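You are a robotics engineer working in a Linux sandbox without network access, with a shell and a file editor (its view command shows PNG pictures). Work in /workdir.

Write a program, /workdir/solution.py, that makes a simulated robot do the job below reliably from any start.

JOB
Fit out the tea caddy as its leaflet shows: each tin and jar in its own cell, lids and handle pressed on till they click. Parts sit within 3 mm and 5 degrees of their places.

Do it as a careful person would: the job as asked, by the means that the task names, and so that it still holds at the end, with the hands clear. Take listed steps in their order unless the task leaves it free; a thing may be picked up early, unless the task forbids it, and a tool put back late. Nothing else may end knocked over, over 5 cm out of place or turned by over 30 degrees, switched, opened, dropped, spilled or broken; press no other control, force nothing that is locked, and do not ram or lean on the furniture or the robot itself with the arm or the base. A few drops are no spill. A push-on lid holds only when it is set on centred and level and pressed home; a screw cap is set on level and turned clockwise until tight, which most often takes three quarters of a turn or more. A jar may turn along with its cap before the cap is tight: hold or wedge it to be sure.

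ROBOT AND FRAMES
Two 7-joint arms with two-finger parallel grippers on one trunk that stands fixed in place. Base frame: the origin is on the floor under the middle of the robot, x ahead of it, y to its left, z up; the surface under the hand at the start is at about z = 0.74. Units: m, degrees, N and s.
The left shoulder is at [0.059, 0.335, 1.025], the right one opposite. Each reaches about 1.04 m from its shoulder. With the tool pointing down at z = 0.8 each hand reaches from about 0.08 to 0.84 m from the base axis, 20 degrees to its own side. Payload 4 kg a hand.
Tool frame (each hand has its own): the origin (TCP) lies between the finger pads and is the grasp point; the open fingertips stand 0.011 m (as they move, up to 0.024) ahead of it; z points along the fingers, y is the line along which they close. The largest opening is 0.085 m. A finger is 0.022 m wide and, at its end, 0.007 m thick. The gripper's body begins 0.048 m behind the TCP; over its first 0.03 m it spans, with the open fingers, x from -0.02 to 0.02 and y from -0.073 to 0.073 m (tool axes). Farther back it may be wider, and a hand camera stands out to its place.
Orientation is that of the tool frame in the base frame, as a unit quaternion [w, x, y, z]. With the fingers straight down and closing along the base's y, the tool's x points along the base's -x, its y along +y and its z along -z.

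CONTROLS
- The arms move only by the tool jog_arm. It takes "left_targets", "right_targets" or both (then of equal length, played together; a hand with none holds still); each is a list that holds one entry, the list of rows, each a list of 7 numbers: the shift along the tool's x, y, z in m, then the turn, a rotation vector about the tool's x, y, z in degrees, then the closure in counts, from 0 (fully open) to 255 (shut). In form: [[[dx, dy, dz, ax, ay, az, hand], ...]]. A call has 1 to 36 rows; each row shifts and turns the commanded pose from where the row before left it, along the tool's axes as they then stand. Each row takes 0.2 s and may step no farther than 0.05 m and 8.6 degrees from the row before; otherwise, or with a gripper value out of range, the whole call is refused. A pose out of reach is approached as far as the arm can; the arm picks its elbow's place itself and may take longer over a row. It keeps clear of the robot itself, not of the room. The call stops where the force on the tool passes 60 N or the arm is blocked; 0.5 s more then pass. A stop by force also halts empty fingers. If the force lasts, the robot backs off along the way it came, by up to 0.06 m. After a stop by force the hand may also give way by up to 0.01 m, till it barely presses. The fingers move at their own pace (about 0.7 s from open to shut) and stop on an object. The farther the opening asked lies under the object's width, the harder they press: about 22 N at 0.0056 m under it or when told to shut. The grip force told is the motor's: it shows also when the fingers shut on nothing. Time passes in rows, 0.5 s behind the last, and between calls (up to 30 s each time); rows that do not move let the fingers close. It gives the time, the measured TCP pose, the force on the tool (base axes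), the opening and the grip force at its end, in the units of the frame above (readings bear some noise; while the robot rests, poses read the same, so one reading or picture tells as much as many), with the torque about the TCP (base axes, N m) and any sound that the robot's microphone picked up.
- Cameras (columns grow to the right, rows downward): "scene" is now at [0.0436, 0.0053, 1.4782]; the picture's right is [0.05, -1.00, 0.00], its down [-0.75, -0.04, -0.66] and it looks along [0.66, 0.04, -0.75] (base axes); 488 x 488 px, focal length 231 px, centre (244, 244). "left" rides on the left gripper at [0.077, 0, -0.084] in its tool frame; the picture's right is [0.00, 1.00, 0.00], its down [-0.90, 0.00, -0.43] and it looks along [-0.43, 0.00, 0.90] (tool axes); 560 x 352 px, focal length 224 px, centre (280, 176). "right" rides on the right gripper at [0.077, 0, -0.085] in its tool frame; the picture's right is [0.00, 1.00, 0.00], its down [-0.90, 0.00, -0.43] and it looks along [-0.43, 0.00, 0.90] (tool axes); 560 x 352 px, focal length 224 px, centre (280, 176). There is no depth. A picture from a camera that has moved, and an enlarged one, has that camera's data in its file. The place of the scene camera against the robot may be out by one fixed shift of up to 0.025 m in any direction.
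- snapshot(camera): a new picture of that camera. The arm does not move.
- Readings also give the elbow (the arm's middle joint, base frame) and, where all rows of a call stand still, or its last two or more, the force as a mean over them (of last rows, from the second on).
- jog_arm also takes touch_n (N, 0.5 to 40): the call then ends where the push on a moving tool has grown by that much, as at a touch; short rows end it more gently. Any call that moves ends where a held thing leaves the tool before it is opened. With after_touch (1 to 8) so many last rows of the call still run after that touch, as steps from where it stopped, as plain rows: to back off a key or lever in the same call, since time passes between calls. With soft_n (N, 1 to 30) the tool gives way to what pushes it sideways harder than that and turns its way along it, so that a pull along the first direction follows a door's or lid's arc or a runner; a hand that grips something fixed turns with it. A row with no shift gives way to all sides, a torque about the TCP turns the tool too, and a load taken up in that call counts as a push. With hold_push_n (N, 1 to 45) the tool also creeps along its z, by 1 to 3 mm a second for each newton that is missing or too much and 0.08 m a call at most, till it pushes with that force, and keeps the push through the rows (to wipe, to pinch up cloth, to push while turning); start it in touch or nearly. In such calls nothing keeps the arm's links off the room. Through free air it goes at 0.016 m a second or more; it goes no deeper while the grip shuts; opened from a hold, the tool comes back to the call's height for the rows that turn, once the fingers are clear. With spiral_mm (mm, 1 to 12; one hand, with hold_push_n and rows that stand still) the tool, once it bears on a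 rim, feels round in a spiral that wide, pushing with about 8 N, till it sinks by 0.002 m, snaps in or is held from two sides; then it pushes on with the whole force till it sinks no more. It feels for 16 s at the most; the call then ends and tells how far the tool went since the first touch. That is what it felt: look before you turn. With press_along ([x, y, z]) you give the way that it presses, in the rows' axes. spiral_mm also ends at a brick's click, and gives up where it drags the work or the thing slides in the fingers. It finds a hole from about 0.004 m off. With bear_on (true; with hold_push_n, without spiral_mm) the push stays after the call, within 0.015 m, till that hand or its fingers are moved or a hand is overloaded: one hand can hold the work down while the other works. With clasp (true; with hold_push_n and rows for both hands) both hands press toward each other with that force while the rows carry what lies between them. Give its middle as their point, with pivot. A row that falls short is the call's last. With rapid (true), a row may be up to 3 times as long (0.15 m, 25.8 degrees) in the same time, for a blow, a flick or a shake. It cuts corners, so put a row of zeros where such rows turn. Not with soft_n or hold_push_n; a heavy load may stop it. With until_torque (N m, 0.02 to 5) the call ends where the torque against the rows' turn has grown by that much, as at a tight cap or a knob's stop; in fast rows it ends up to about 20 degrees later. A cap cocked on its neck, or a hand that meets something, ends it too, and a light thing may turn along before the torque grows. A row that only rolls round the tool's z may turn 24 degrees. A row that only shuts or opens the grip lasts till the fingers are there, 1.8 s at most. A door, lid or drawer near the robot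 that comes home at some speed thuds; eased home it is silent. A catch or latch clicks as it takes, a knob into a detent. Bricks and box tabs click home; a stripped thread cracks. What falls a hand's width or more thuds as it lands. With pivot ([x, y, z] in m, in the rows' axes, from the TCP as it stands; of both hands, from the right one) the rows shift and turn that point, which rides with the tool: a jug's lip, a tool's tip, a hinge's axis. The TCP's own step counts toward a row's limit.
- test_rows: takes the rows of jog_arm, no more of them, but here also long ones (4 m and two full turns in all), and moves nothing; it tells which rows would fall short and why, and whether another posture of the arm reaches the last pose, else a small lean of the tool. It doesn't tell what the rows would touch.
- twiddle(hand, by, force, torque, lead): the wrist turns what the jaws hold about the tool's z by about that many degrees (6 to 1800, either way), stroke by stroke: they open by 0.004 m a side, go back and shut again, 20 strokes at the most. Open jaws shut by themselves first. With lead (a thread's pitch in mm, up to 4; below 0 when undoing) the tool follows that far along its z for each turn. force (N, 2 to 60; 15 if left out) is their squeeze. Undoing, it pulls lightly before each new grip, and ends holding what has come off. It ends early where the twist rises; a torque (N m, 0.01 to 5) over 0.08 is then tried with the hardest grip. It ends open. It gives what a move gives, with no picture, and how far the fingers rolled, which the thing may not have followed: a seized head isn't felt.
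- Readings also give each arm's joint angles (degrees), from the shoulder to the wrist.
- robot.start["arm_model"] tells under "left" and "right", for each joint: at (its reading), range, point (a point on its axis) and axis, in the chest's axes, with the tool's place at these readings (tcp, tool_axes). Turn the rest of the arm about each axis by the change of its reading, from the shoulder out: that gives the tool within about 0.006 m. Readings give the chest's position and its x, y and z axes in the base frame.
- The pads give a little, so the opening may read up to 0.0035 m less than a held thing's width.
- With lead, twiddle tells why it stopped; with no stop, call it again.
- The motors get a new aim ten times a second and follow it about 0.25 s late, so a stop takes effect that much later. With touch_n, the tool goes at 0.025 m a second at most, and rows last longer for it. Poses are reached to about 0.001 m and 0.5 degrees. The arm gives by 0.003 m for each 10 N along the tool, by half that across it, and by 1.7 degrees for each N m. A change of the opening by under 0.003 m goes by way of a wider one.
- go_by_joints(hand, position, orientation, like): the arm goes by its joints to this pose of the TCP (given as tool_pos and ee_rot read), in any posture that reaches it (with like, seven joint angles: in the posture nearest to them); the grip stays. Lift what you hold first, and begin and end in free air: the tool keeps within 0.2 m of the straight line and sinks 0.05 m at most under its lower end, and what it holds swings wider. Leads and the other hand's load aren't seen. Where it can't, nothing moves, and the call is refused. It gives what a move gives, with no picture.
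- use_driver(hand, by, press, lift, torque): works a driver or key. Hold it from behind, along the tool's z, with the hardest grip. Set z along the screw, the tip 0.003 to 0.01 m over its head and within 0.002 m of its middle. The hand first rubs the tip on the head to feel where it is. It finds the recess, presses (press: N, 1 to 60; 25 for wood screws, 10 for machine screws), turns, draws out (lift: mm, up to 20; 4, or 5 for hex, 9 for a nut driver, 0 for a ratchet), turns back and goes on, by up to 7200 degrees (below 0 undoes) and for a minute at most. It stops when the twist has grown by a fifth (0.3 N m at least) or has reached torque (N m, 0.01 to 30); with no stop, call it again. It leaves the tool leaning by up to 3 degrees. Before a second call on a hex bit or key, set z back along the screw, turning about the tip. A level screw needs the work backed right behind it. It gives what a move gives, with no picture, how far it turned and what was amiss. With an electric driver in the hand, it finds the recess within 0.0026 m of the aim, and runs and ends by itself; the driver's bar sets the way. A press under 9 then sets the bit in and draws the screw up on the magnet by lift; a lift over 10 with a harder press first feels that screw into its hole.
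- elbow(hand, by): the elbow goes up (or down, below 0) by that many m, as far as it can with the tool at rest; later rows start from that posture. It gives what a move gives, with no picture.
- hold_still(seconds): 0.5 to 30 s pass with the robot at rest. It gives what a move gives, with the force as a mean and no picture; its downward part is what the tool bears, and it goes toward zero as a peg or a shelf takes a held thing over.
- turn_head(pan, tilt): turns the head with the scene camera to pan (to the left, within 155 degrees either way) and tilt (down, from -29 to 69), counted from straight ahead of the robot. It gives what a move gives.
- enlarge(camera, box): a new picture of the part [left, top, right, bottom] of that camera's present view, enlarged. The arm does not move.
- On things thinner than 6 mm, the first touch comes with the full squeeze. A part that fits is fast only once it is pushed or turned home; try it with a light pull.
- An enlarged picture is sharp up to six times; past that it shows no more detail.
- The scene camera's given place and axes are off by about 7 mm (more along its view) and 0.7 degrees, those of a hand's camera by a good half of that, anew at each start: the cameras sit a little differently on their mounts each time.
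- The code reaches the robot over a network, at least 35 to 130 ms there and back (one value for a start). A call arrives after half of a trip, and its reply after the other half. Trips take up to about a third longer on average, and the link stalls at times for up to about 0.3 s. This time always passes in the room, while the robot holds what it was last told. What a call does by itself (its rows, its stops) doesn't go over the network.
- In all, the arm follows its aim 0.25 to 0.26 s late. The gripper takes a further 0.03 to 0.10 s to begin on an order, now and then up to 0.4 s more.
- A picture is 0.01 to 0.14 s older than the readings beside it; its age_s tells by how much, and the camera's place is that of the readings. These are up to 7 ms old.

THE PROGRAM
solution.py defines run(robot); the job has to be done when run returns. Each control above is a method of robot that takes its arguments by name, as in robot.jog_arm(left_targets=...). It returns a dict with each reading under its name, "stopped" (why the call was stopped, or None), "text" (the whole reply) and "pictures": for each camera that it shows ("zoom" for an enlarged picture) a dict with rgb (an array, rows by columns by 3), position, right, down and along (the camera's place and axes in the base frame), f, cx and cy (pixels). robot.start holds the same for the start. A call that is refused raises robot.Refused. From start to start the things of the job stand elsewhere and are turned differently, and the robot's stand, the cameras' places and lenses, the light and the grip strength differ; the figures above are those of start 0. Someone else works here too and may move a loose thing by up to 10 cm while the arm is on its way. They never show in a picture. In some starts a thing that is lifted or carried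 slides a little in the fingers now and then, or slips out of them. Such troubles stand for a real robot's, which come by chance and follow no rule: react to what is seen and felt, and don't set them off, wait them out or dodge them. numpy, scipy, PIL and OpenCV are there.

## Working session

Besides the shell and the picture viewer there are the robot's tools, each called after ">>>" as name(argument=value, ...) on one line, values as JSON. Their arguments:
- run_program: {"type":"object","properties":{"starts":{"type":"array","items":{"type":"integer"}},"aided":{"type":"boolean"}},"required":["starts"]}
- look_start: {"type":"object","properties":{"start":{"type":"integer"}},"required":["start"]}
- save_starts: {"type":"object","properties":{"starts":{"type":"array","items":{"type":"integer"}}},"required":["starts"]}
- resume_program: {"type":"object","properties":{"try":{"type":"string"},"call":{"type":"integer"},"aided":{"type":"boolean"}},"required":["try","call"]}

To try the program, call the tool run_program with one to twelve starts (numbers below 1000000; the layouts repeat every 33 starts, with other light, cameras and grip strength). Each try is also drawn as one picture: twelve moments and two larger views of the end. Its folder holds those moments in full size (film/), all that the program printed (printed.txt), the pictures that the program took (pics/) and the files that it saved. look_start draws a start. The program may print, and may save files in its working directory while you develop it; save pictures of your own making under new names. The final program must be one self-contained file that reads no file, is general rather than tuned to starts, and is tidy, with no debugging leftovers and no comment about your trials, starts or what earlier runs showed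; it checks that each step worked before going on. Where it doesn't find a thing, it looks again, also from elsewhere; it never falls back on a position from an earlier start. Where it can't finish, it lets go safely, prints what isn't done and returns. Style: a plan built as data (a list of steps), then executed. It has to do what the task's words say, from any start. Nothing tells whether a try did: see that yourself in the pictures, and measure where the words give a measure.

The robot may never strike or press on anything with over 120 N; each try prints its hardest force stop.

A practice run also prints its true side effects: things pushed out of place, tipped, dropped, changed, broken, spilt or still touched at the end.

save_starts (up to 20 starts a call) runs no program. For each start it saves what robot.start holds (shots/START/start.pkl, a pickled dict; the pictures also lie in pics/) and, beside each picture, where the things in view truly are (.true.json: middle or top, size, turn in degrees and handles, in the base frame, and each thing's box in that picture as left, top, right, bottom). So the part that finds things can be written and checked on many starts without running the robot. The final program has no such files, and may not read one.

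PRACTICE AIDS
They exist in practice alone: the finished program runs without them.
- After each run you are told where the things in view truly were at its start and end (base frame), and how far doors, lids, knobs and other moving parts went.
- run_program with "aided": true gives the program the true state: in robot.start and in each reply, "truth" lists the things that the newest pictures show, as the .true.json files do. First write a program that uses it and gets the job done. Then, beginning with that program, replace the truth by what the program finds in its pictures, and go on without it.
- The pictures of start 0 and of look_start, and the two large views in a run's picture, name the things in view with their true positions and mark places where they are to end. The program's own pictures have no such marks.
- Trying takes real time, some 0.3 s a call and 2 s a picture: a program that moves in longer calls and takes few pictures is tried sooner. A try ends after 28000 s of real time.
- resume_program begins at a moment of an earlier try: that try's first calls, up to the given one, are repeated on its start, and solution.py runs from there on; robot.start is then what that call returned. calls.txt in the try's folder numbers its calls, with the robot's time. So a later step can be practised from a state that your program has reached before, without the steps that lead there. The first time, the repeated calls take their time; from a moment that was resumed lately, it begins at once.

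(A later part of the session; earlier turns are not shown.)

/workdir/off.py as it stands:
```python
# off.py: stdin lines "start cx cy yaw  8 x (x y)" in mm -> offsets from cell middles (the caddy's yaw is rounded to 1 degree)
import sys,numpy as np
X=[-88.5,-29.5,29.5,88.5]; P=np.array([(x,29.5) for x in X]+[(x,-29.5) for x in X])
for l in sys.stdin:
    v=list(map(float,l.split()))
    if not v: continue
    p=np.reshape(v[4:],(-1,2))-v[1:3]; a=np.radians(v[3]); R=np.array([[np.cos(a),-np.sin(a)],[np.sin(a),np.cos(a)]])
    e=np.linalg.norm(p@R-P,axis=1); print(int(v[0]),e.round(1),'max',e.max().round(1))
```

>>> run_program(starts=[137,138,139,140,141,142,143,144,145,146])

```text
start 137: the program ran to its end; ended at 897 s after 757 calls; force stops 0; side effects: none; picture: runs/031_start137/film.png
truly, at the start (base frame, m): tea caddy middle [0.58, 0.095, 0.761], turned -90.0 degrees; short divider middle [0.605, 0.47, 0.766], turned 0.0 degrees; short divider middle [0.605, 0.41, 0.766], turned 0.0 degrees; short divider middle [0.605, 0.35, 0.766], turned 0.0 degrees; long divider middle [0.699, 0.41, 0.766], turned -90.0 degrees; black tea tin middle [0.659, -0.43, 0.782], turned -5.0 degrees; green tea tin middle [0.715, 0.153, 0.782], turned 14.0 degrees; mint tea tin middle [0.493, -0.4, 0.782], turned 177.0 degrees; lemon tea tin middle [0.85, -0.321, 0.782], turned 42.0 degrees; coffee jar middle [0.714, -0.003, 0.776], turned -87.0 degrees; cocoa jar middle [0.414, -0.079, 0.776], turned 116.0 degrees; sugar jar middle [0.703, -0.166, 0.781], turned -163.0 degrees; honey jar middle [0.716, 0.075, 0.776], turned 6.0 degrees; tin lid middle [0.566, -0.106, 0.753], turned 107.0 degrees; tin lid middle [0.459, 0.21, 0.748], turned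 -110.0 degrees; tin lid middle [0.716, -0.256, 0.753], turned -18.0 degrees
truly, at the end (base frame, m): tea caddy middle [0.58, 0.095, 0.761], turned -90.0 degrees; short divider middle [0.58, 0.036, 0.77], turned 0.0 degrees; short divider middle [0.58, 0.095, 0.77], turned 0.0 degrees; short divider middle [0.58, 0.153, 0.77], turned 0.0 degrees; long divider middle [0.58, 0.095, 0.77], turned -90.0 degrees; black tea tin middle [0.61, 0.184, 0.792], turned 73.0 degrees; green tea tin middle [0.609, 0.125, 0.792], turned -16.0 degrees; mint tea tin middle [0.611, 0.066, 0.792], turned -94.0 degrees; lemon tea tin middle [0.61, 0.005, 0.792], turned 104.0 degrees; coffee jar middle [0.55, 0.184, 0.786], turned -87.0 degrees; cocoa jar middle [0.552, 0.125, 0.786], turned 130.0 degrees; sugar jar middle [0.55, 0.065, 0.786], turned -44.0 degrees; honey jar middle [0.551, 0.007, 0.786], turned -24.0 degrees; tin lid middle [0.609, 0.125, 0.83], turned 152.0 degrees; tin lid middle [0.61, 0.184, 0.83], turned -139.0 degrees; tin lid middle [0.61, 0.005, 0.83], turned 72.0 degrees
the lemon tea does not sit well and is set in again
the mint tea does not sit well and is set in again
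the black tea does not sit well and is set in again
handle: the handle does not go home
The caddy is fitted out.

start 138: the program ran to its end; ended at 816 s after 677 calls; force stops 0; side effects: none; picture: runs/031_start138/film.png
truly, at the start (base frame, m): tea caddy middle [0.58, 0.095, 0.761], turned -90.0 degrees; short divider middle [0.605, 0.47, 0.766], turned 0.0 degrees; short divider middle [0.605, 0.41, 0.766], turned 0.0 degrees; short divider middle [0.605, 0.35, 0.766], turned 0.0 degrees; long divider middle [0.699, 0.41, 0.766], turned -90.0 degrees; black tea tin middle [0.692, -0.444, 0.782], turned 14.0 degrees; green tea tin middle [0.72, -0.112, 0.787], turned -90.0 degrees; mint tea tin middle [0.418, -0.222, 0.782], turned -17.0 degrees; lemon tea tin middle [0.456, 0.044, 0.782], turned 82.0 degrees; coffee jar middle [0.58, -0.32, 0.781], turned 36.0 degrees; cocoa jar middle [0.599, -0.119, 0.781], turned -179.0 degrees; sugar jar middle [0.718, -0.02, 0.776], turned -171.0 degrees; honey jar middle [0.703, 0.076, 0.776], turned 153.0 degrees; tin lid middle [0.861, -0.194, 0.748], turned -34.0 degrees; tin lid middle [0.607, -0.433, 0.748], turned -34.0 degrees; tin lid middle [0.355, -0.348, 0.748], turned 130.0 degrees
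truly, at the end (base frame, m): tea caddy middle [0.58, 0.095, 0.761], turned -90.0 degrees; short divider middle [0.58, 0.036, 0.77], turned 0.0 degrees; short divider middle [0.58, 0.095, 0.77], turned 0.0 degrees; short divider middle [0.58, 0.154, 0.77], turned 0.0 degrees; long divider middle [0.58, 0.095, 0.77], turned -90.0 degrees; black tea tin middle [0.61, 0.182, 0.792], turned 88.0 degrees; green tea tin middle [0.609, 0.123, 0.792], turned -42.0 degrees; mint tea tin middle [0.609, 0.066, 0.792], turned -32.0 degrees; lemon tea tin middle [0.609, 0.006, 0.792], turned 113.0 degrees; coffee jar middle [0.55, 0.184, 0.786], turned 21.0 degrees; cocoa jar middle [0.551, 0.126, 0.786], turned -149.0 degrees; sugar jar middle [0.55, 0.066, 0.786], turned -157.0 degrees; honey jar middle [0.55, 0.007, 0.786], turned 123.0 degrees; tin lid middle [0.61, 0.182, 0.83], turned -5.0 degrees; tin lid middle [0.609, 0.006, 0.83], turned 42.0 degrees; tin lid middle [0.609, 0.066, 0.83], turned 132.0 degrees
the lemon tea does not sit well and is set in again
The caddy is fitted out.

start 139: the program ran to its end; ended at 918 s after 736 calls; force stops 0; side effects: none; picture: runs/031_start139/film.png
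truly, at the start (base frame, m): tea caddy middle [0.58, 0.095, 0.761], turned -90.0 degrees; short divider middle [0.605, 0.47, 0.766], turned 0.0 degrees; short divider middle [0.605, 0.41, 0.766], turned 0.0 degrees; short divider middle [0.605, 0.35, 0.766], turned 0.0 degrees; long divider middle [0.699, 0.41, 0.766], turned -90.0 degrees; black tea tin middle [0.836, -0.167, 0.782], turned -29.0 degrees; green tea tin middle [0.702, -0.001, 0.782], turned -134.0 degrees; mint tea tin middle [0.369, -0.192, 0.782], turned 19.0 degrees; lemon tea tin middle [0.845, -0.277, 0.782], turned -71.0 degrees; coffee jar middle [0.813, -0.373, 0.776], turned 156.0 degrees; cocoa jar middle [0.45, 0.151, 0.776], turned 89.0 degrees; sugar jar middle [0.64, -0.112, 0.781], turned -90.0 degrees; honey jar middle [0.464, -0.116, 0.776], turned -132.0 degrees; tin lid middle [0.706, -0.221, 0.753], turned -89.0 degrees; tin lid middle [0.565, -0.22, 0.753], turned 78.0 degrees; tin lid middle [0.669, -0.441, 0.748], turned 74.0 degrees
truly, at the end (base frame, m): tea caddy middle [0.58, 0.095, 0.761], turned -90.0 degrees; short divider middle [0.58, 0.035, 0.77], turned 0.0 degrees; short divider middle [0.58, 0.094, 0.77], turned 0.0 degrees; short divider middle [0.58, 0.154, 0.77], turned 0.0 degrees; long divider middle [0.58, 0.095, 0.77], turned -90.0 degrees; black tea tin middle [0.611, 0.182, 0.792], turned 3.0 degrees; green tea tin middle [0.609, 0.124, 0.792], turned -104.0 degrees; mint tea tin middle [0.609, 0.065, 0.792], turned 3.0 degrees; lemon tea tin middle [0.609, 0.005, 0.792], turned -7.0 degrees; coffee jar middle [0.55, 0.183, 0.786], turned -176.0 degrees; cocoa jar middle [0.55, 0.124, 0.786], turned 73.0 degrees; sugar jar middle [0.551, 0.066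, 0.786], turned 33.0 degrees; honey jar middle [0.552, 0.006, 0.786], turned -132.0 degrees; tin lid middle [0.609, 0.124, 0.83], turned -60.0 degrees; tin lid middle [0.611, 0.182, 0.83], turned 62.0 degrees; tin lid middle [0.609, 0.005, 0.83], turned 179.0 degrees
the mint tea does not sit well and is set in again
the mint tea does not sit well and is set in again
the black tea does not sit well and is set in again
The caddy is fitted out.

start 140: the program ran to its end; ended at 991 s after 792 calls; force stops 0; side effects: none; picture: runs/031_start140/film.png
truly, at the start (base frame, m): tea caddy middle [0.58, 0.145, 0.761], turned -90.0 degrees; short divider middle [0.611, 0.524, 0.766], turned 0.0 degrees; short divider middle [0.611, 0.464, 0.766], turned 0.0 degrees; short divider middle [0.611, 0.404, 0.766], turned 0.0 degrees; long divider middle [0.705, 0.464, 0.766], turned -90.0 degrees; black tea tin middle [0.836, -0.31, 0.782], turned -140.0 degrees; green tea tin middle [0.387, 0.016, 0.782], turned 83.0 degrees; mint tea tin middle [0.794, -0.178, 0.782], turned 88.0 degrees; lemon tea tin middle [0.728, -0.396, 0.782], turned 26.0 degrees; coffee jar middle [0.71, -0.128, 0.781], turned -95.0 degrees; cocoa jar middle [0.497, -0.333, 0.776], turned -152.0 degrees; sugar jar middle [0.717, 0.138, 0.776], turned 140.0 degrees; honey jar middle [0.711, 0.046, 0.776], turned -175.0 degrees; tin lid middle [0.351, -0.059, 0.748], turned 93.0 degrees; tin lid middle [0.694, -0.258, 0.753], turned 149.0 degrees; tin lid middle [0.608, -0.197, 0.753], turned 82.0 degrees
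truly, at the end (base frame, m): tea caddy middle [0.58, 0.145, 0.761], turned -90.0 degrees; short divider middle [0.58, 0.086, 0.77], turned 0.0 degrees; short divider middle [0.58, 0.145, 0.77], turned 0.0 degrees; short divider middle [0.58, 0.205, 0.77], turned 0.0 degrees; long divider middle [0.579, 0.146, 0.77], turned 90.0 degrees; black tea tin middle [0.61, 0.234, 0.792], turned -78.0 degrees; green tea tin middle [0.61, 0.175, 0.792], turned 56.0 degrees; mint tea tin middle [0.609, 0.116, 0.792], turned 133.0 degrees; lemon tea tin middle [0.61, 0.056, 0.792], turned 104.0 degrees; coffee jar middle [0.55, 0.234, 0.786], turned -80.0 degrees; cocoa jar middle [0.55, 0.175, 0.786], turned 54.0 degrees; sugar jar middle [0.55, 0.116, 0.786], turned 109.0 degrees; honey jar middle [0.55, 0.057, 0.786], turned 170.0 degrees; tin lid middle [0.61, 0.234, 0.83], turned 109.0 degrees; tin lid middle [0.609, 0.116, 0.83], turned 161.0 degrees; tin lid middle [0.61, 0.175, 0.83], turned 71.0 degrees
short divider: the short divider slipped out of the hand
the green tea does not sit well and is set in again
the black tea does not sit well and is set in again
lid on the mint tea: the lid is not as it was
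cocoa: the cocoa slipped out of the hand
the cocoa does not sit well and is set in again
The caddy is fitted out.

start 141: the program ran to its end; ended at 800 s after 658 calls; force stops 0; side effects: none; picture: runs/031_start141/film.png
truly, at the start (base frame, m): tea caddy middle [0.53, 0.114, 0.761], turned 21.0 degrees; short divider middle [0.655, 0.47, 0.766], turned 0.0 degrees; short divider middle [0.655, 0.41, 0.766], turned 0.0 degrees; short divider middle [0.655, 0.35, 0.766], turned 0.0 degrees; long divider middle [0.749, 0.41, 0.766], turned -90.0 degrees; black tea tin middle [0.77, -0.256, 0.787], turned -90.0 degrees; green tea tin middle [0.875, -0.29, 0.782], turned 53.0 degrees; mint tea tin middle [0.604, -0.227, 0.787], turned -105.0 degrees; lemon tea tin middle [0.614, -0.11, 0.787], turned 102.0 degrees; coffee jar middle [0.498, -0.359, 0.776], turned 161.0 degrees; cocoa jar middle [0.745, 0.115, 0.776], turned -132.0 degrees; sugar jar middle [0.726, -0.175, 0.781], turned 77.0 degrees; honey jar middle [0.69, -0.256, 0.781], turned -90.0 degrees; tin lid middle [0.437, -0.155, 0.748], turned -71.0 degrees; tin lid middle [0.721, -0.101, 0.753], turned 75.0 degrees; tin lid middle [0.873, -0.175, 0.748], turned -111.0 degrees
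truly, at the end (base frame, m): tea caddy middle [0.53, 0.114, 0.761], turned 21.0 degrees; short divider middle [0.585, 0.135, 0.77], turned -69.0 degrees; short divider middle [0.53, 0.115, 0.77], turned -69.0 degrees; short divider middle [0.475, 0.093, 0.77], turned -69.0 degrees; long divider middle [0.53, 0.115, 0.77], turned -159.0 degrees; black tea tin middle [0.436, 0.111, 0.792], turned -63.0 degrees; green tea tin middle [0.492, 0.13, 0.792], turned 74.0 degrees; mint tea tin middle [0.546, 0.151, 0.792], turned -84.0 degrees; lemon tea tin middle [0.601, 0.171, 0.792], turned 156.0 degrees; coffee jar middle [0.457, 0.055, 0.786], turned -118.0 degrees; cocoa jar middle [0.512, 0.076, 0.786], turned -51.0 degrees; sugar jar middle [0.568, 0.096, 0.786], turned 128.0 degrees; honey jar middle [0.622, 0.118, 0.786], turned -36.0 degrees; tin lid middle [0.436, 0.111, 0.83], turned -5.0 degrees; tin lid middle [0.492, 0.13, 0.83], turned 6.0 degrees; tin lid middle [0.601, 0.171, 0.83], turned -118.0 degrees
the green tea does not sit well and is set in again
The caddy is fitted out.

start 142: the program ran to its end; ended at 822 s after 681 calls; force stops 0; side effects: none; picture: runs/031_start142/film.png
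truly, at the start (base frame, m): tea caddy middle [0.58, 0.095, 0.761], turned -90.0 degrees; short divider middle [0.605, 0.47, 0.766], turned 0.0 degrees; short divider middle [0.605, 0.41, 0.766], turned 0.0 degrees; short divider middle [0.605, 0.35, 0.766], turned 0.0 degrees; long divider middle [0.699, 0.41, 0.766], turned -90.0 degrees; black tea tin middle [0.645, -0.243, 0.787], turned 117.0 degrees; green tea tin middle [0.699, 0.2, 0.782], turned -164.0 degrees; mint tea tin middle [0.65, -0.149, 0.787], turned -105.0 degrees; lemon tea tin middle [0.826, -0.294, 0.782], turned -114.0 degrees; coffee jar middle [0.36, -0.182, 0.776], turned 34.0 degrees; cocoa jar middle [0.444, -0.113, 0.776], turned 155.0 degrees; sugar jar middle [0.71, 0.068, 0.776], turned 0.0 degrees; honey jar middle [0.739, -0.442, 0.776], turned -72.0 degrees; tin lid middle [0.447, 0.088, 0.748], turned 88.0 degrees; tin lid middle [0.46, -0.413, 0.748], turned 99.0 degrees; tin lid middle [0.869, -0.182, 0.748], turned 46.0 degrees
truly, at the end (base frame, m): tea caddy middle [0.58, 0.095, 0.761], turned -90.0 degrees; short divider middle [0.58, 0.036, 0.77], turned 0.0 degrees; short divider middle [0.58, 0.095, 0.77], turned 0.0 degrees; short divider middle [0.58, 0.155, 0.77], turned 0.0 degrees; long divider middle [0.579, 0.096, 0.77], turned -90.0 degrees; black tea tin middle [0.609, 0.184, 0.792], turned 132.0 degrees; green tea tin middle [0.608, 0.124, 0.792], turned 153.0 degrees; mint tea tin middle [0.607, 0.066, 0.792], turned -62.0 degrees; lemon tea tin middle [0.609, 0.007, 0.792], turned -54.0 degrees; coffee jar middle [0.55, 0.184, 0.786], turned 78.0 degrees; cocoa jar middle [0.55, 0.124, 0.786], turned 170.0 degrees; sugar jar middle [0.55, 0.065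, 0.786], turned -30.0 degrees; honey jar middle [0.55, 0.007, 0.786], turned 78.0 degrees; tin lid middle [0.609, 0.184, 0.83], turned 73.0 degrees; tin lid middle [0.609, 0.007, 0.83], turned -157.0 degrees; tin lid middle [0.607, 0.066, 0.83], turned 89.0 degrees
the lemon tea does not sit well and is set in again
the mint tea does not sit well and is set in again
The caddy is fitted out.

start 143: the program ran to its end; ended at 831 s after 690 calls; force stops 0; side effects: none; picture: runs/031_start143/film.png
truly, at the start (base frame, m): tea caddy middle [0.455, 0.06, 0.761], turned -5.0 degrees; short divider middle [0.605, 0.42, 0.766], turned 0.0 degrees; short divider middle [0.605, 0.36, 0.766], turned 0.0 degrees; short divider middle [0.605, 0.3, 0.766], turned 0.0 degrees; long divider middle [0.699, 0.36, 0.766], turned -90.0 degrees; black tea tin middle [0.626, -0.077, 0.782], turned -70.0 degrees; green tea tin middle [0.666, 0.042, 0.782], turned 87.0 degrees; mint tea tin middle [0.359, -0.263, 0.782], turned -13.0 degrees; lemon tea tin middle [0.761, -0.479, 0.782], turned -102.0 degrees; coffee jar middle [0.909, -0.269, 0.776], turned 63.0 degrees; cocoa jar middle [0.401, -0.492, 0.776], turned 41.0 degrees; sugar jar middle [0.735, -0.209, 0.781], turned 164.0 degrees; honey jar middle [0.713, -0.084, 0.776], turned -109.0 degrees; tin lid middle [0.447, -0.298, 0.748], turned 13.0 degrees; tin lid middle [0.829, -0.228, 0.748], turned 77.0 degrees; tin lid middle [0.449, -0.119, 0.748], turned -18.0 degrees
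truly, at the end (base frame, m): tea caddy middle [0.455, 0.06, 0.761], turned -5.0 degrees; short divider middle [0.514, 0.055, 0.77], turned -95.0 degrees; short divider middle [0.455, 0.06, 0.77], turned -95.0 degrees; short divider middle [0.395, 0.065, 0.77], turned -95.0 degrees; long divider middle [0.455, 0.06, 0.77], turned -5.0 degrees; black tea tin middle [0.368, 0.097, 0.792], turned -45.0 degrees; green tea tin middle [0.427, 0.092, 0.792], turned 93.0 degrees; mint tea tin middle [0.486, 0.087, 0.792], turned 28.0 degrees; lemon tea tin middle [0.543, 0.082, 0.792], turned -80.0 degrees; coffee jar middle [0.365, 0.038, 0.786], turned -166.0 degrees; cocoa jar middle [0.423, 0.034, 0.786], turned 111.0 degrees; sugar jar middle [0.482, 0.028, 0.786], turned -171.0 degrees; honey jar middle [0.541, 0.023, 0.786], turned -174.0 degrees; tin lid middle [0.486, 0.087, 0.83], turned 84.0 degrees; tin lid middle [0.543, 0.082, 0.83], turned 41.0 degrees; tin lid middle [0.368, 0.097, 0.83], turned 22.0 degrees
the green tea does not sit well and is set in again
handle: the grip on the handle is not free
The caddy is fitted out.

start 144: the program ran to its end; ended at 848 s after 718 calls; force stops 0; side effects: none; picture: runs/031_start144/film.png
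truly, at the start (base frame, m): tea caddy middle [0.447, 0.111, 0.761], turned 34.0 degrees; short divider middle [0.605, 0.47, 0.766], turned 0.0 degrees; short divider middle [0.605, 0.41, 0.766], turned 0.0 degrees; short divider middle [0.605, 0.35, 0.766], turned 0.0 degrees; long divider middle [0.699, 0.41, 0.766], turned -90.0 degrees; black tea tin middle [0.883, -0.268, 0.782], turned 127.0 degrees; green tea tin middle [0.723, -0.022, 0.782], turned 176.0 degrees; mint tea tin middle [0.718, -0.268, 0.787], turned 18.0 degrees; lemon tea tin middle [0.627, -0.108, 0.787], turned -61.0 degrees; coffee jar middle [0.378, -0.262, 0.776], turned -38.0 degrees; cocoa jar middle [0.427, -0.123, 0.776], turned -18.0 degrees; sugar jar middle [0.712, 0.112, 0.776], turned 38.0 degrees; honey jar middle [0.64, -0.256, 0.781], turned -90.0 degrees; tin lid middle [0.669, 0.207, 0.748], turned -101.0 degrees; tin lid middle [0.648, 0.027, 0.748], turned 85.0 degrees; tin lid middle [0.839, -0.166, 0.748], turned -70.0 degrees
truly, at the end (base frame, m): tea caddy middle [0.447, 0.111, 0.761], turned 34.0 degrees; short divider middle [0.495, 0.144, 0.77], turned -56.0 degrees; short divider middle [0.446, 0.111, 0.77], turned -56.0 degrees; short divider middle [0.397, 0.078, 0.77], turned -56.0 degrees; long divider middle [0.447, 0.111, 0.77], turned 34.0 degrees; black tea tin middle [0.357, 0.086, 0.792], turned -126.0 degrees; green tea tin middle [0.405, 0.12, 0.792], turned 164.0 degrees; mint tea tin middle [0.454, 0.151, 0.792], turned 62.0 degrees; lemon tea tin middle [0.504, 0.183, 0.792], turned -31.0 degrees; coffee jar middle [0.389, 0.038, 0.786], turned -20.0 degrees; cocoa jar middle [0.437, 0.07, 0.786], turned 16.0 degrees; sugar jar middle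 [0.487, 0.103, 0.786], turned 41.0 degrees; honey jar middle [0.537, 0.135, 0.786], turned -116.0 degrees; tin lid middle [0.405, 0.12, 0.83], turned -23.0 degrees; tin lid middle [0.357, 0.086, 0.83], turned 88.0 degrees; tin lid middle [0.454, 0.151, 0.83], turned -96.0 degrees
the green tea does not sit well and is set in again
the green tea does not sit well and is set in again
sugar: the fingers did not close on the sugar
The caddy is fitted out.

start 145: the program ran to its end; ended at 916 s after 767 calls; force stops 0; side effects: none; picture: runs/031_start145/film.png
truly, at the start (base frame, m): tea caddy middle [0.58, 0.095, 0.761], turned -90.0 degrees; short divider middle [0.605, 0.47, 0.766], turned 0.0 degrees; short divider middle [0.605, 0.41, 0.766], turned 0.0 degrees; short divider middle [0.605, 0.35, 0.766], turned 0.0 degrees; long divider middle [0.699, 0.41, 0.766], turned -90.0 degrees; black tea tin middle [0.562, -0.43, 0.782], turned 65.0 degrees; green tea tin middle [0.72, -0.112, 0.787], turned -90.0 degrees; mint tea tin middle [0.644, -0.21, 0.787], turned 59.0 degrees; lemon tea tin middle [0.705, -0.034, 0.782], turned 106.0 degrees; coffee jar middle [0.593, -0.332, 0.781], turned 119.0 degrees; cocoa jar middle [0.835, -0.184, 0.776], turned -151.0 degrees; sugar jar middle [0.447, -0.262, 0.776], turned 162.0 degrees; honey jar middle [0.875, -0.366, 0.776], turned -66.0 degrees; tin lid middle [0.457, 0.108, 0.748], turned -157.0 degrees; tin lid middle [0.556, -0.117, 0.753], turned -51.0 degrees; tin lid middle [0.56, -0.256, 0.753], turned 90.0 degrees
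truly, at the end (base frame, m): tea caddy middle [0.58, 0.095, 0.761], turned -90.0 degrees; short divider middle [0.58, 0.036, 0.77], turned 0.0 degrees; short divider middle [0.58, 0.095, 0.77], turned 0.0 degrees; short divider middle [0.58, 0.154, 0.77], turned 0.0 degrees; long divider middle [0.58, 0.094, 0.77], turned -90.0 degrees; black tea tin middle [0.609, 0.184, 0.792], turned 171.0 degrees; green tea tin middle [0.609, 0.125, 0.792], turned -74.0 degrees; mint tea tin middle [0.609, 0.067, 0.792], turned 103.0 degrees; lemon tea tin middle [0.61, 0.005, 0.792], turned 133.0 degrees; coffee jar middle [0.551, 0.183, 0.786], turned 104.0 degrees; cocoa jar middle [0.55, 0.125, 0.786], turned -125.0 degrees; sugar jar middle [0.55, 0.065, 0.786], turned -168.0 degrees; honey jar middle [0.549, 0.007, 0.786], turned -110.0 degrees; tin lid middle [0.609, 0.184, 0.83], turned -171.0 degrees; tin lid middle [0.609, 0.125, 0.83], turned -36.0 degrees; tin lid middle [0.61, 0.005, 0.83], turned -165.0 degrees
lid on the green tea: the lid is not as it was
the black tea does not sit well and is set in again
the sugar does not sit well and is set in again
the black tea does not sit well and is set in again
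the black tea does not sit well and is set in again
The caddy is fitted out.

start 146: the program ran to its end; ended at 907 s after 732 calls; force stops 0; side effects: none; picture: runs/031_start146/film.png
truly, at the start (base frame, m): tea caddy middle [0.534, 0.079, 0.761], turned 167.0 degrees; short divider middle [0.605, 0.47, 0.766], turned 0.0 degrees; short divider middle [0.605, 0.41, 0.766], turned 0.0 degrees; short divider middle [0.605, 0.35, 0.766], turned 0.0 degrees; long divider middle [0.699, 0.41, 0.766], turned -90.0 degrees; black tea tin middle [0.705, -0.408, 0.782], turned 68.0 degrees; green tea tin middle [0.595, -0.447, 0.782], turned 163.0 degrees; mint tea tin middle [0.821, -0.375, 0.782], turned 28.0 degrees; lemon tea tin middle [0.834, -0.276, 0.782], turned -90.0 degrees; coffee jar middle [0.386, -0.161, 0.776], turned -53.0 degrees; cocoa jar middle [0.473, -0.175, 0.776], turned 59.0 degrees; sugar jar middle [0.402, -0.077, 0.776], turned 59.0 degrees; honey jar middle [0.71, -0.28, 0.781], turned -106.0 degrees; tin lid middle [0.56, -0.112, 0.753], turned 90.0 degrees; tin lid middle [0.706, -0.186, 0.753], turned -91.0 degrees; tin lid middle [0.439, -0.338, 0.748], turned -178.0 degrees
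truly, at the end (base frame, m): tea caddy middle [0.534, 0.079, 0.761], turned 167.0 degrees; short divider middle [0.477, 0.091, 0.77], turned -103.0 degrees; short divider middle [0.534, 0.078, 0.77], turned -102.0 degrees; short divider middle [0.592, 0.066, 0.77], turned -102.0 degrees; long divider middle [0.535, 0.078, 0.77], turned -12.0 degrees; black tea tin middle [0.614, 0.032, 0.792], turned 104.0 degrees; green tea tin middle [0.558, 0.044, 0.792], turned -171.0 degrees; mint tea tin middle [0.498, 0.056, 0.792], turned 50.0 degrees; lemon tea tin middle [0.441, 0.069, 0.792], turned -88.0 degrees; coffee jar middle [0.627, 0.089, 0.786], turned -80.0 degrees; cocoa jar middle [0.569, 0.1, 0.786], turned 137.0 degrees; sugar jar middle [0.511, 0.115, 0.786], turned 61.0 degrees; honey jar middle [0.454, 0.127, 0.786], turned -44.0 degrees; tin lid middle [0.614, 0.032, 0.83], turned 94.0 degrees; tin lid middle [0.558, 0.044, 0.83], turned -149.0 degrees; tin lid middle [0.441, 0.069, 0.83], turned 171.0 degrees
short divider: the short divider slipped out of the hand
the green tea does not sit well and is set in again
honey: the honey slipped out of the hand
The caddy is fitted out.
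```

```bash
cd /workdir; python off.py <<'E'
137 580 95 -90 610 184 609 125 611 66 610 5 550 184 552 125 550 65 551 7
138 580 95 -90 610 182 609 123 609 66 609 6 550 184 551 126 550 66 550 7
139 580 95 -90 611 182 609 124 609 65 609 5 550 183 550 124 551 66 552 6
140 580 145 -90 610 234 610 175 609 116 610 56 550 234 550 175 550 116 550 57
141 530 114 21 436 111 492 130 546 151 601 171 457 55 512 76 568 96 622 118
142 580 95 -90 609 184 608 124 607 66 609 7 550 184 550 124 550 65 550 7
143 455 60 -5 368 97 427 92 486 87 543 82 365 38 423 34 482 28 541 23
144 447 111 34 357 86 405 120 454 151 504 183 389 38 437 70 487 103 537 135
145 580 95 -90 609 184 609 125 609 67 610 5 551 183 550 125 550 65 549 7
146 534 79 167.5 614 32 558 44 498 56 441 69 627 89 569 100 511 115 454 127
E
cat > t62.py <<'E'
# last picture of each run of a batch
import sys,glob,cv2,os,numpy as np
ims=[]
for d in sorted(glob.glob('runs/'+sys.argv[1]+'_*')):
    fs=sorted(glob.glob(d+'/pics/*.png'),key=lambda f:int(os.path.basename(f).split('_')[0])); im=cv2.resize(cv2.imread(fs[-1]),(480,302),interpolation=cv2.INTER_AREA); cv2.putText(im,d[-3:],(4,18),0,.6,(0,255,255),2); ims.append(im)
while len(ims)%3: ims.append(ims[0]*0)
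cv2.imwrite('v/a.png',np.vstack([np.hstack(ims[i:i+3]) for i in range(0,len(ims),3)]))
E
python t62.py 031; tail -95 runs/031_start137/calls.txt | cut -c1-200
```

```text
137 [0.7 0.7 1.6 1.6 0.7 1.6 0.7 0.7] max 1.6
138 [1.6 1.6 0.7 0.7 0.7 1.6 0.7 0.7] max 1.6
139 [2.1 0.7 0.7 1.6 0.7 0.7 0.7 1.6] max 2.1
140 [0.7 0.7 0.7 0.7 0.7 0.7 0.7 0.7] max 0.7
141 [1.4 1.  1.5 2.5 1.  1.  1.  1.2] max 2.5
142 [0.7 1.6 2.5 0.7 0.7 0.7 0.7 0.7] max 2.5
143 [1.4 1.2 1.  2.8 0.8 0.8 0.2 0.4] max 2.8
144 [0.1 1.5 1.4 1.9 1.5 2.  1.  1. ] max 2.0
145 [0.7 0.7 1.6 1.6 0.7 0.7 0.7 1.6] max 1.6
146 [1.  1.6 1.  0.4 0.4 1.4 1.  0. ] max 1.6
663 777.0 s jog_arm
664 778.8 s jog_arm
665 780.2 s jog_arm
666 780.2 s enlarge
667 781.8 s jog_arm
668 781.9 s test_rows
669 786.2 s jog_arm
670 786.3 s enlarge
671 787.9 s jog_arm
672 788.7 s jog_arm
673 788.8 s enlarge
674 789.9 s jog_arm
675 792.1 s jog_arm
676 792.8 s jog_arm
677 794.0 s jog_arm
678 795.4 s jog_arm
679 796.8 s jog_arm
680 797.8 s jog_arm
681 797.9 s test_rows
682 803.4 s jog_arm
683 804.2 s jog_arm
684 804.3 s enlarge
685 804.5 s snapshot
686 804.6 s enlarge
687 806.5 s jog_arm
688 807.3 s jog_arm
689 807.4 s enlarge
690 807.6 s snapshot
691 807.7 s enlarge
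692 809.4 s jog_arm
693 810.2 s jog_arm
694 812.0 s jog_arm
695 817.5 s jog_arm
696 818.5 s jog_arm
697 819.3 s jog_arm
698 820.1 s jog_arm
699 820.2 s enlarge
700 820.5 s snapshot
701 820.6 s enlarge
702 822.5 s jog_arm
703 823.3 s jog_arm
704 824.9 s jog_arm
705 830.5 s jog_arm
706 831.5 s jog_arm
707 831.5 s enlarge
708 831.8 s snapshot
709 831.9 s enlarge
710 833.9 s jog_arm
711 834.7 s jog_arm
712 836.5 s jog_arm
713 842.0 s jog_arm
714 843.0 s jog_arm
715 843.8 s jog_arm
716 844.6 s jog_arm
717 844.6 s enlarge
718 844.9 s snapshot
719 845.0 s enlarge
720 846.9 s jog_arm
721 847.7 s jog_arm
722 849.4 s jog_arm
723 855.0 s jog_arm
724 856.0 s jog_arm
725 857.4 s jog_arm
726 857.5 s test_rows
727 862.2 s jog_arm
728 863.0 s jog_arm
729 863.1 s enlarge
730 863.2 s enlarge
731 863.3 s enlarge
732 863.4 s enlarge
733 863.4 s enlarge
734 863.5 s enlarge
735 865.4 s jog_arm
736 865.5 s test_rows
737 870.2 s jog_arm
738 871.3 s jog_arm
739 871.4 s enlarge
740 871.6 s snapshot
741 871.7 s enlarge
742 873.8 s jog_arm
743 873.8 s enlarge
744 874.1 s snapshot
745 874.2 s enlarge
746 876.0 s jog_arm
747 876.8 s jog_arm
748 878.5 s jog_arm
749 884.1 s jog_arm
750 886.5 s jog_arm
751 888.3 s jog_arm
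752 890.0 s jog_arm
753 890.1 s test_rows
754 892.1 s jog_arm
755 892.2 s enlarge
756 893.2 s test_rows
757 896.6 s jog_arm
```

View /workdir/v/a.png

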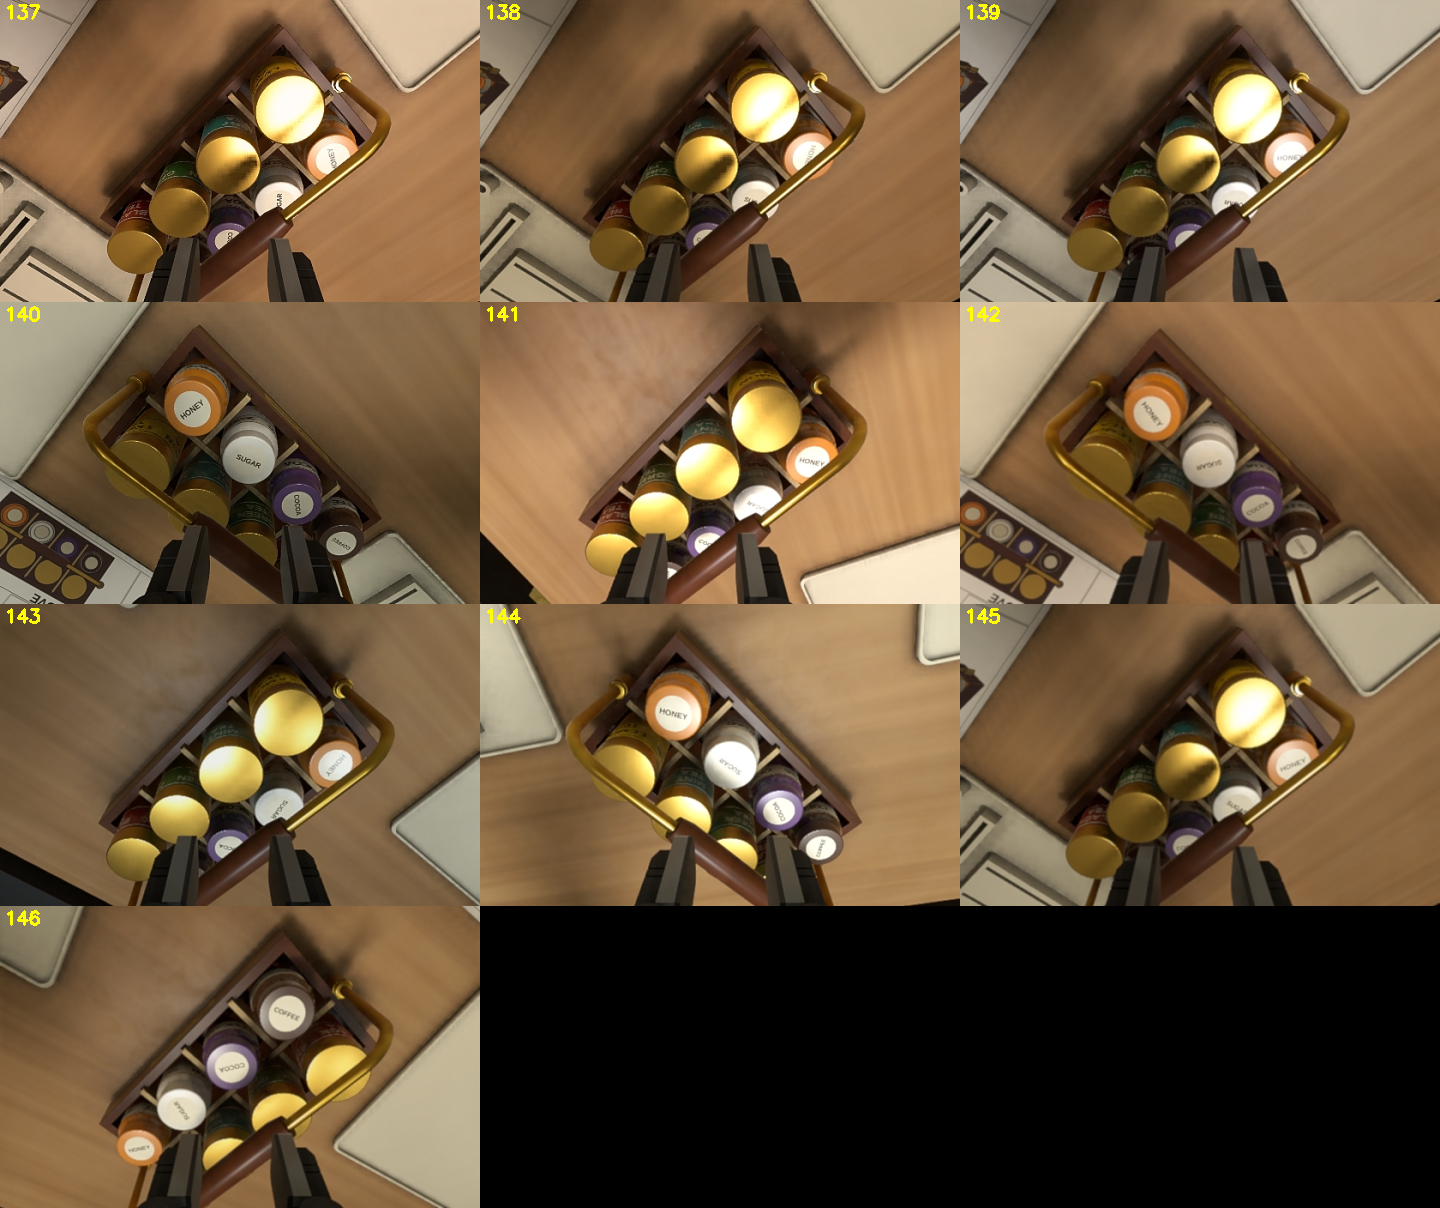

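```bash
cd /workdir && cat src/*.py | cmp - solution.py && echo same && wc -l solution.py && python -m pyflakes solution.py 2>&1 | head; grep -n "open(\|imwrite\|pickle\|truth\|np.save\|np.load" solution.py | head; grep -n "#" solution.py | head -150; sed -n 1,60p solution.py
```

```text
same
2113 solution.py
python3.13: No module named pyflakes
19:# ---------------------------------------------------------------- geometry
20:# Poses are 4 x 4 matrices in the base frame, lengths are in m and angles in degrees.
189:# ---------------------------------------------------------------- the things
350:# The rack holds the handle and, in slots before it, the dividers. It is given in the standing handle's frame.
358:# The ways in which a thing may come to rest after a fall, other than those in which it is put out.
363:# The colours of the things, as shares of the trays' white.
370:# ---------------------------------------------------------------- seeing
371:# Things are found by sweeping their outline over a picture and measured by fitting their edges to it.
373:DIRECTIONS = 8          # edge directions told apart in a sweep
374:WEAK_EDGE = 0.035       # relative change of colour per pixel that just counts as an edge
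375:FINE = (0.003, 0.002, 0.001, 0.0007)                # how far edges are looked for, round by round
377:STANDING = (0.01, 0.01, 1e-5, 1e-3, 1e-3, 3)        # doubts about a thing that stands on a known level
713:# ---------------------------------------------------------------- the robot
718:SLACK = 4               # degrees by which a planned pose may be corrected past the limits it was planned in
961:# ---------------------------------------------------------------- the world
963:# A way across is tried at these heights over its lower end, and drawn in toward the shoulder by these lengths.
965:# A hand's view is (twist, pitch, distance); those of the caddy also tell how far to aim beside its middle.
1024:        self.finds = []     # a place where something keeps being found and lost again is trusted less each time
1075:    # ---- going about
1167:    # ---- the first survey
1276:    # ---- finding
1436:    # ---- measuring
1493:# ---------------------------------------------------------------- choosing grasps
1495:PAD_POINT = 0.006       # how far behind the fingertips a thing is meant to be pinched
1496:# The long divider stands so near the handle that the hand has to come a little askew.
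1505:    frame: np.ndarray       # the part's frame in the tool frame
1506:    pinch: np.ndarray       # the point midway between the pads' contacts, in the part's frame
1507:    width: float            # the opening that the gripper reads on it
1508:    opening: float          # the opening with which the fingers come to it
1509:    depth: float            # how far the fingertips reach past the pinch
1510:    room: float = 0.002     # the least gap between the hand and what it is not to touch
1517:    turns: range        # turns about its axis that leave it the same
1518:    entry: float        # how high over its seat it meets the opening
1519:    force: float        # the push that seats it
1528:    tool: np.ndarray        # the tool's pose
1529:    shifts: tuple = ()      # by which a picked thing is drawn out
1530:    taker: object = None    # the grasp of the hand that takes the thing over
1564:# Each kind's first holds are for a part that stands; the further ones are for one that has fallen.
1748:# ---------------------------------------------------------------- handling
1902:# ---------------------------------------------------------------- the job
1907:    place: np.ndarray   # the part's frame in the caddy's
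1908:    onto: str = ""      # the tin that a lid goes on
1926:ATTEMPTS = 8            # at any one step
1927:CENTRED = 0.0008        # a round part is let go of this near to its cell's middle
1928:OFF_CENTRE = 0.0021     # and is centred again where it is seen farther off than this
1929:OFF_PLACE = 0.003       # the same, after several attempts or once the handle is in the way
1930:RISEN = 0.005           # a flat part that is seen this far over its seat is set in again
1940:        self.done = {}      # the steps that are done, with the part that each has left in the caddy
1987:    # ---- setting in
2062:    # ---- checking
2109:        except Exception as trouble:    # whatever went wrong, the next attempt begins with a fresh look
"""Fits out the tea caddy: dividers, tins, lids, jars and handle, in the order of its leaflet.

PLAN, near the end, lists the steps. The cameras are corrected on the caddy, and all things are found by their
edges and colours. For each step a grasp is chosen; the part is picked up, lined up by sight, set in by touch, and
checked by its click or depth and in a picture. After any trouble the table is searched and the step tried afresh.
"""
import copy
import itertools
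from collections import Counter
from contextlib import suppress
from dataclasses import dataclass, replace
from functools import lru_cache

import cv2
import numpy as np
from numpy.linalg import inv, norm
from scipy.spatial.transform import Rotation

# ---------------------------------------------------------------- geometry
# Poses are 4 x 4 matrices in the base frame, lengths are in m and angles in degrees.

UP = np.array([0.0, 0.0, 1.0])
FINGERS_DOWN = np.diag([1.0, -1.0, -1.0])


def pose(position=(0, 0, 0), rotation=np.eye(3)):
    matrix = np.eye(4)
    matrix[:3, :3], matrix[:3, 3] = rotation, position
    return matrix


def turn(x=0.0, y=0.0, z=0.0):
    """The rotation matrix of a rotation vector."""
    return cv2.Rodrigues(np.radians([x, y, z]))[0]


def turn_vector(rotation):
    return Rotation.from_matrix(rotation[:3, :3]).as_rotvec(degrees=True)


def upright(position, yaw=0.0):
    return pose(position, turn(z=yaw))


def shifted(frame, shift):
    return pose(frame[:3, 3] + shift, frame[:3, :3])


def apply(frame, points):
    return np.asarray(points, float) @ frame[:3, :3].T + frame[:3, 3]


def unit(vectors):
    return vectors / np.maximum(norm(vectors, axis=-1, keepdims=True), 1e-12)


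def wrap(angle):
    return (angle + 180.0) % 360.0 - 180.0
```

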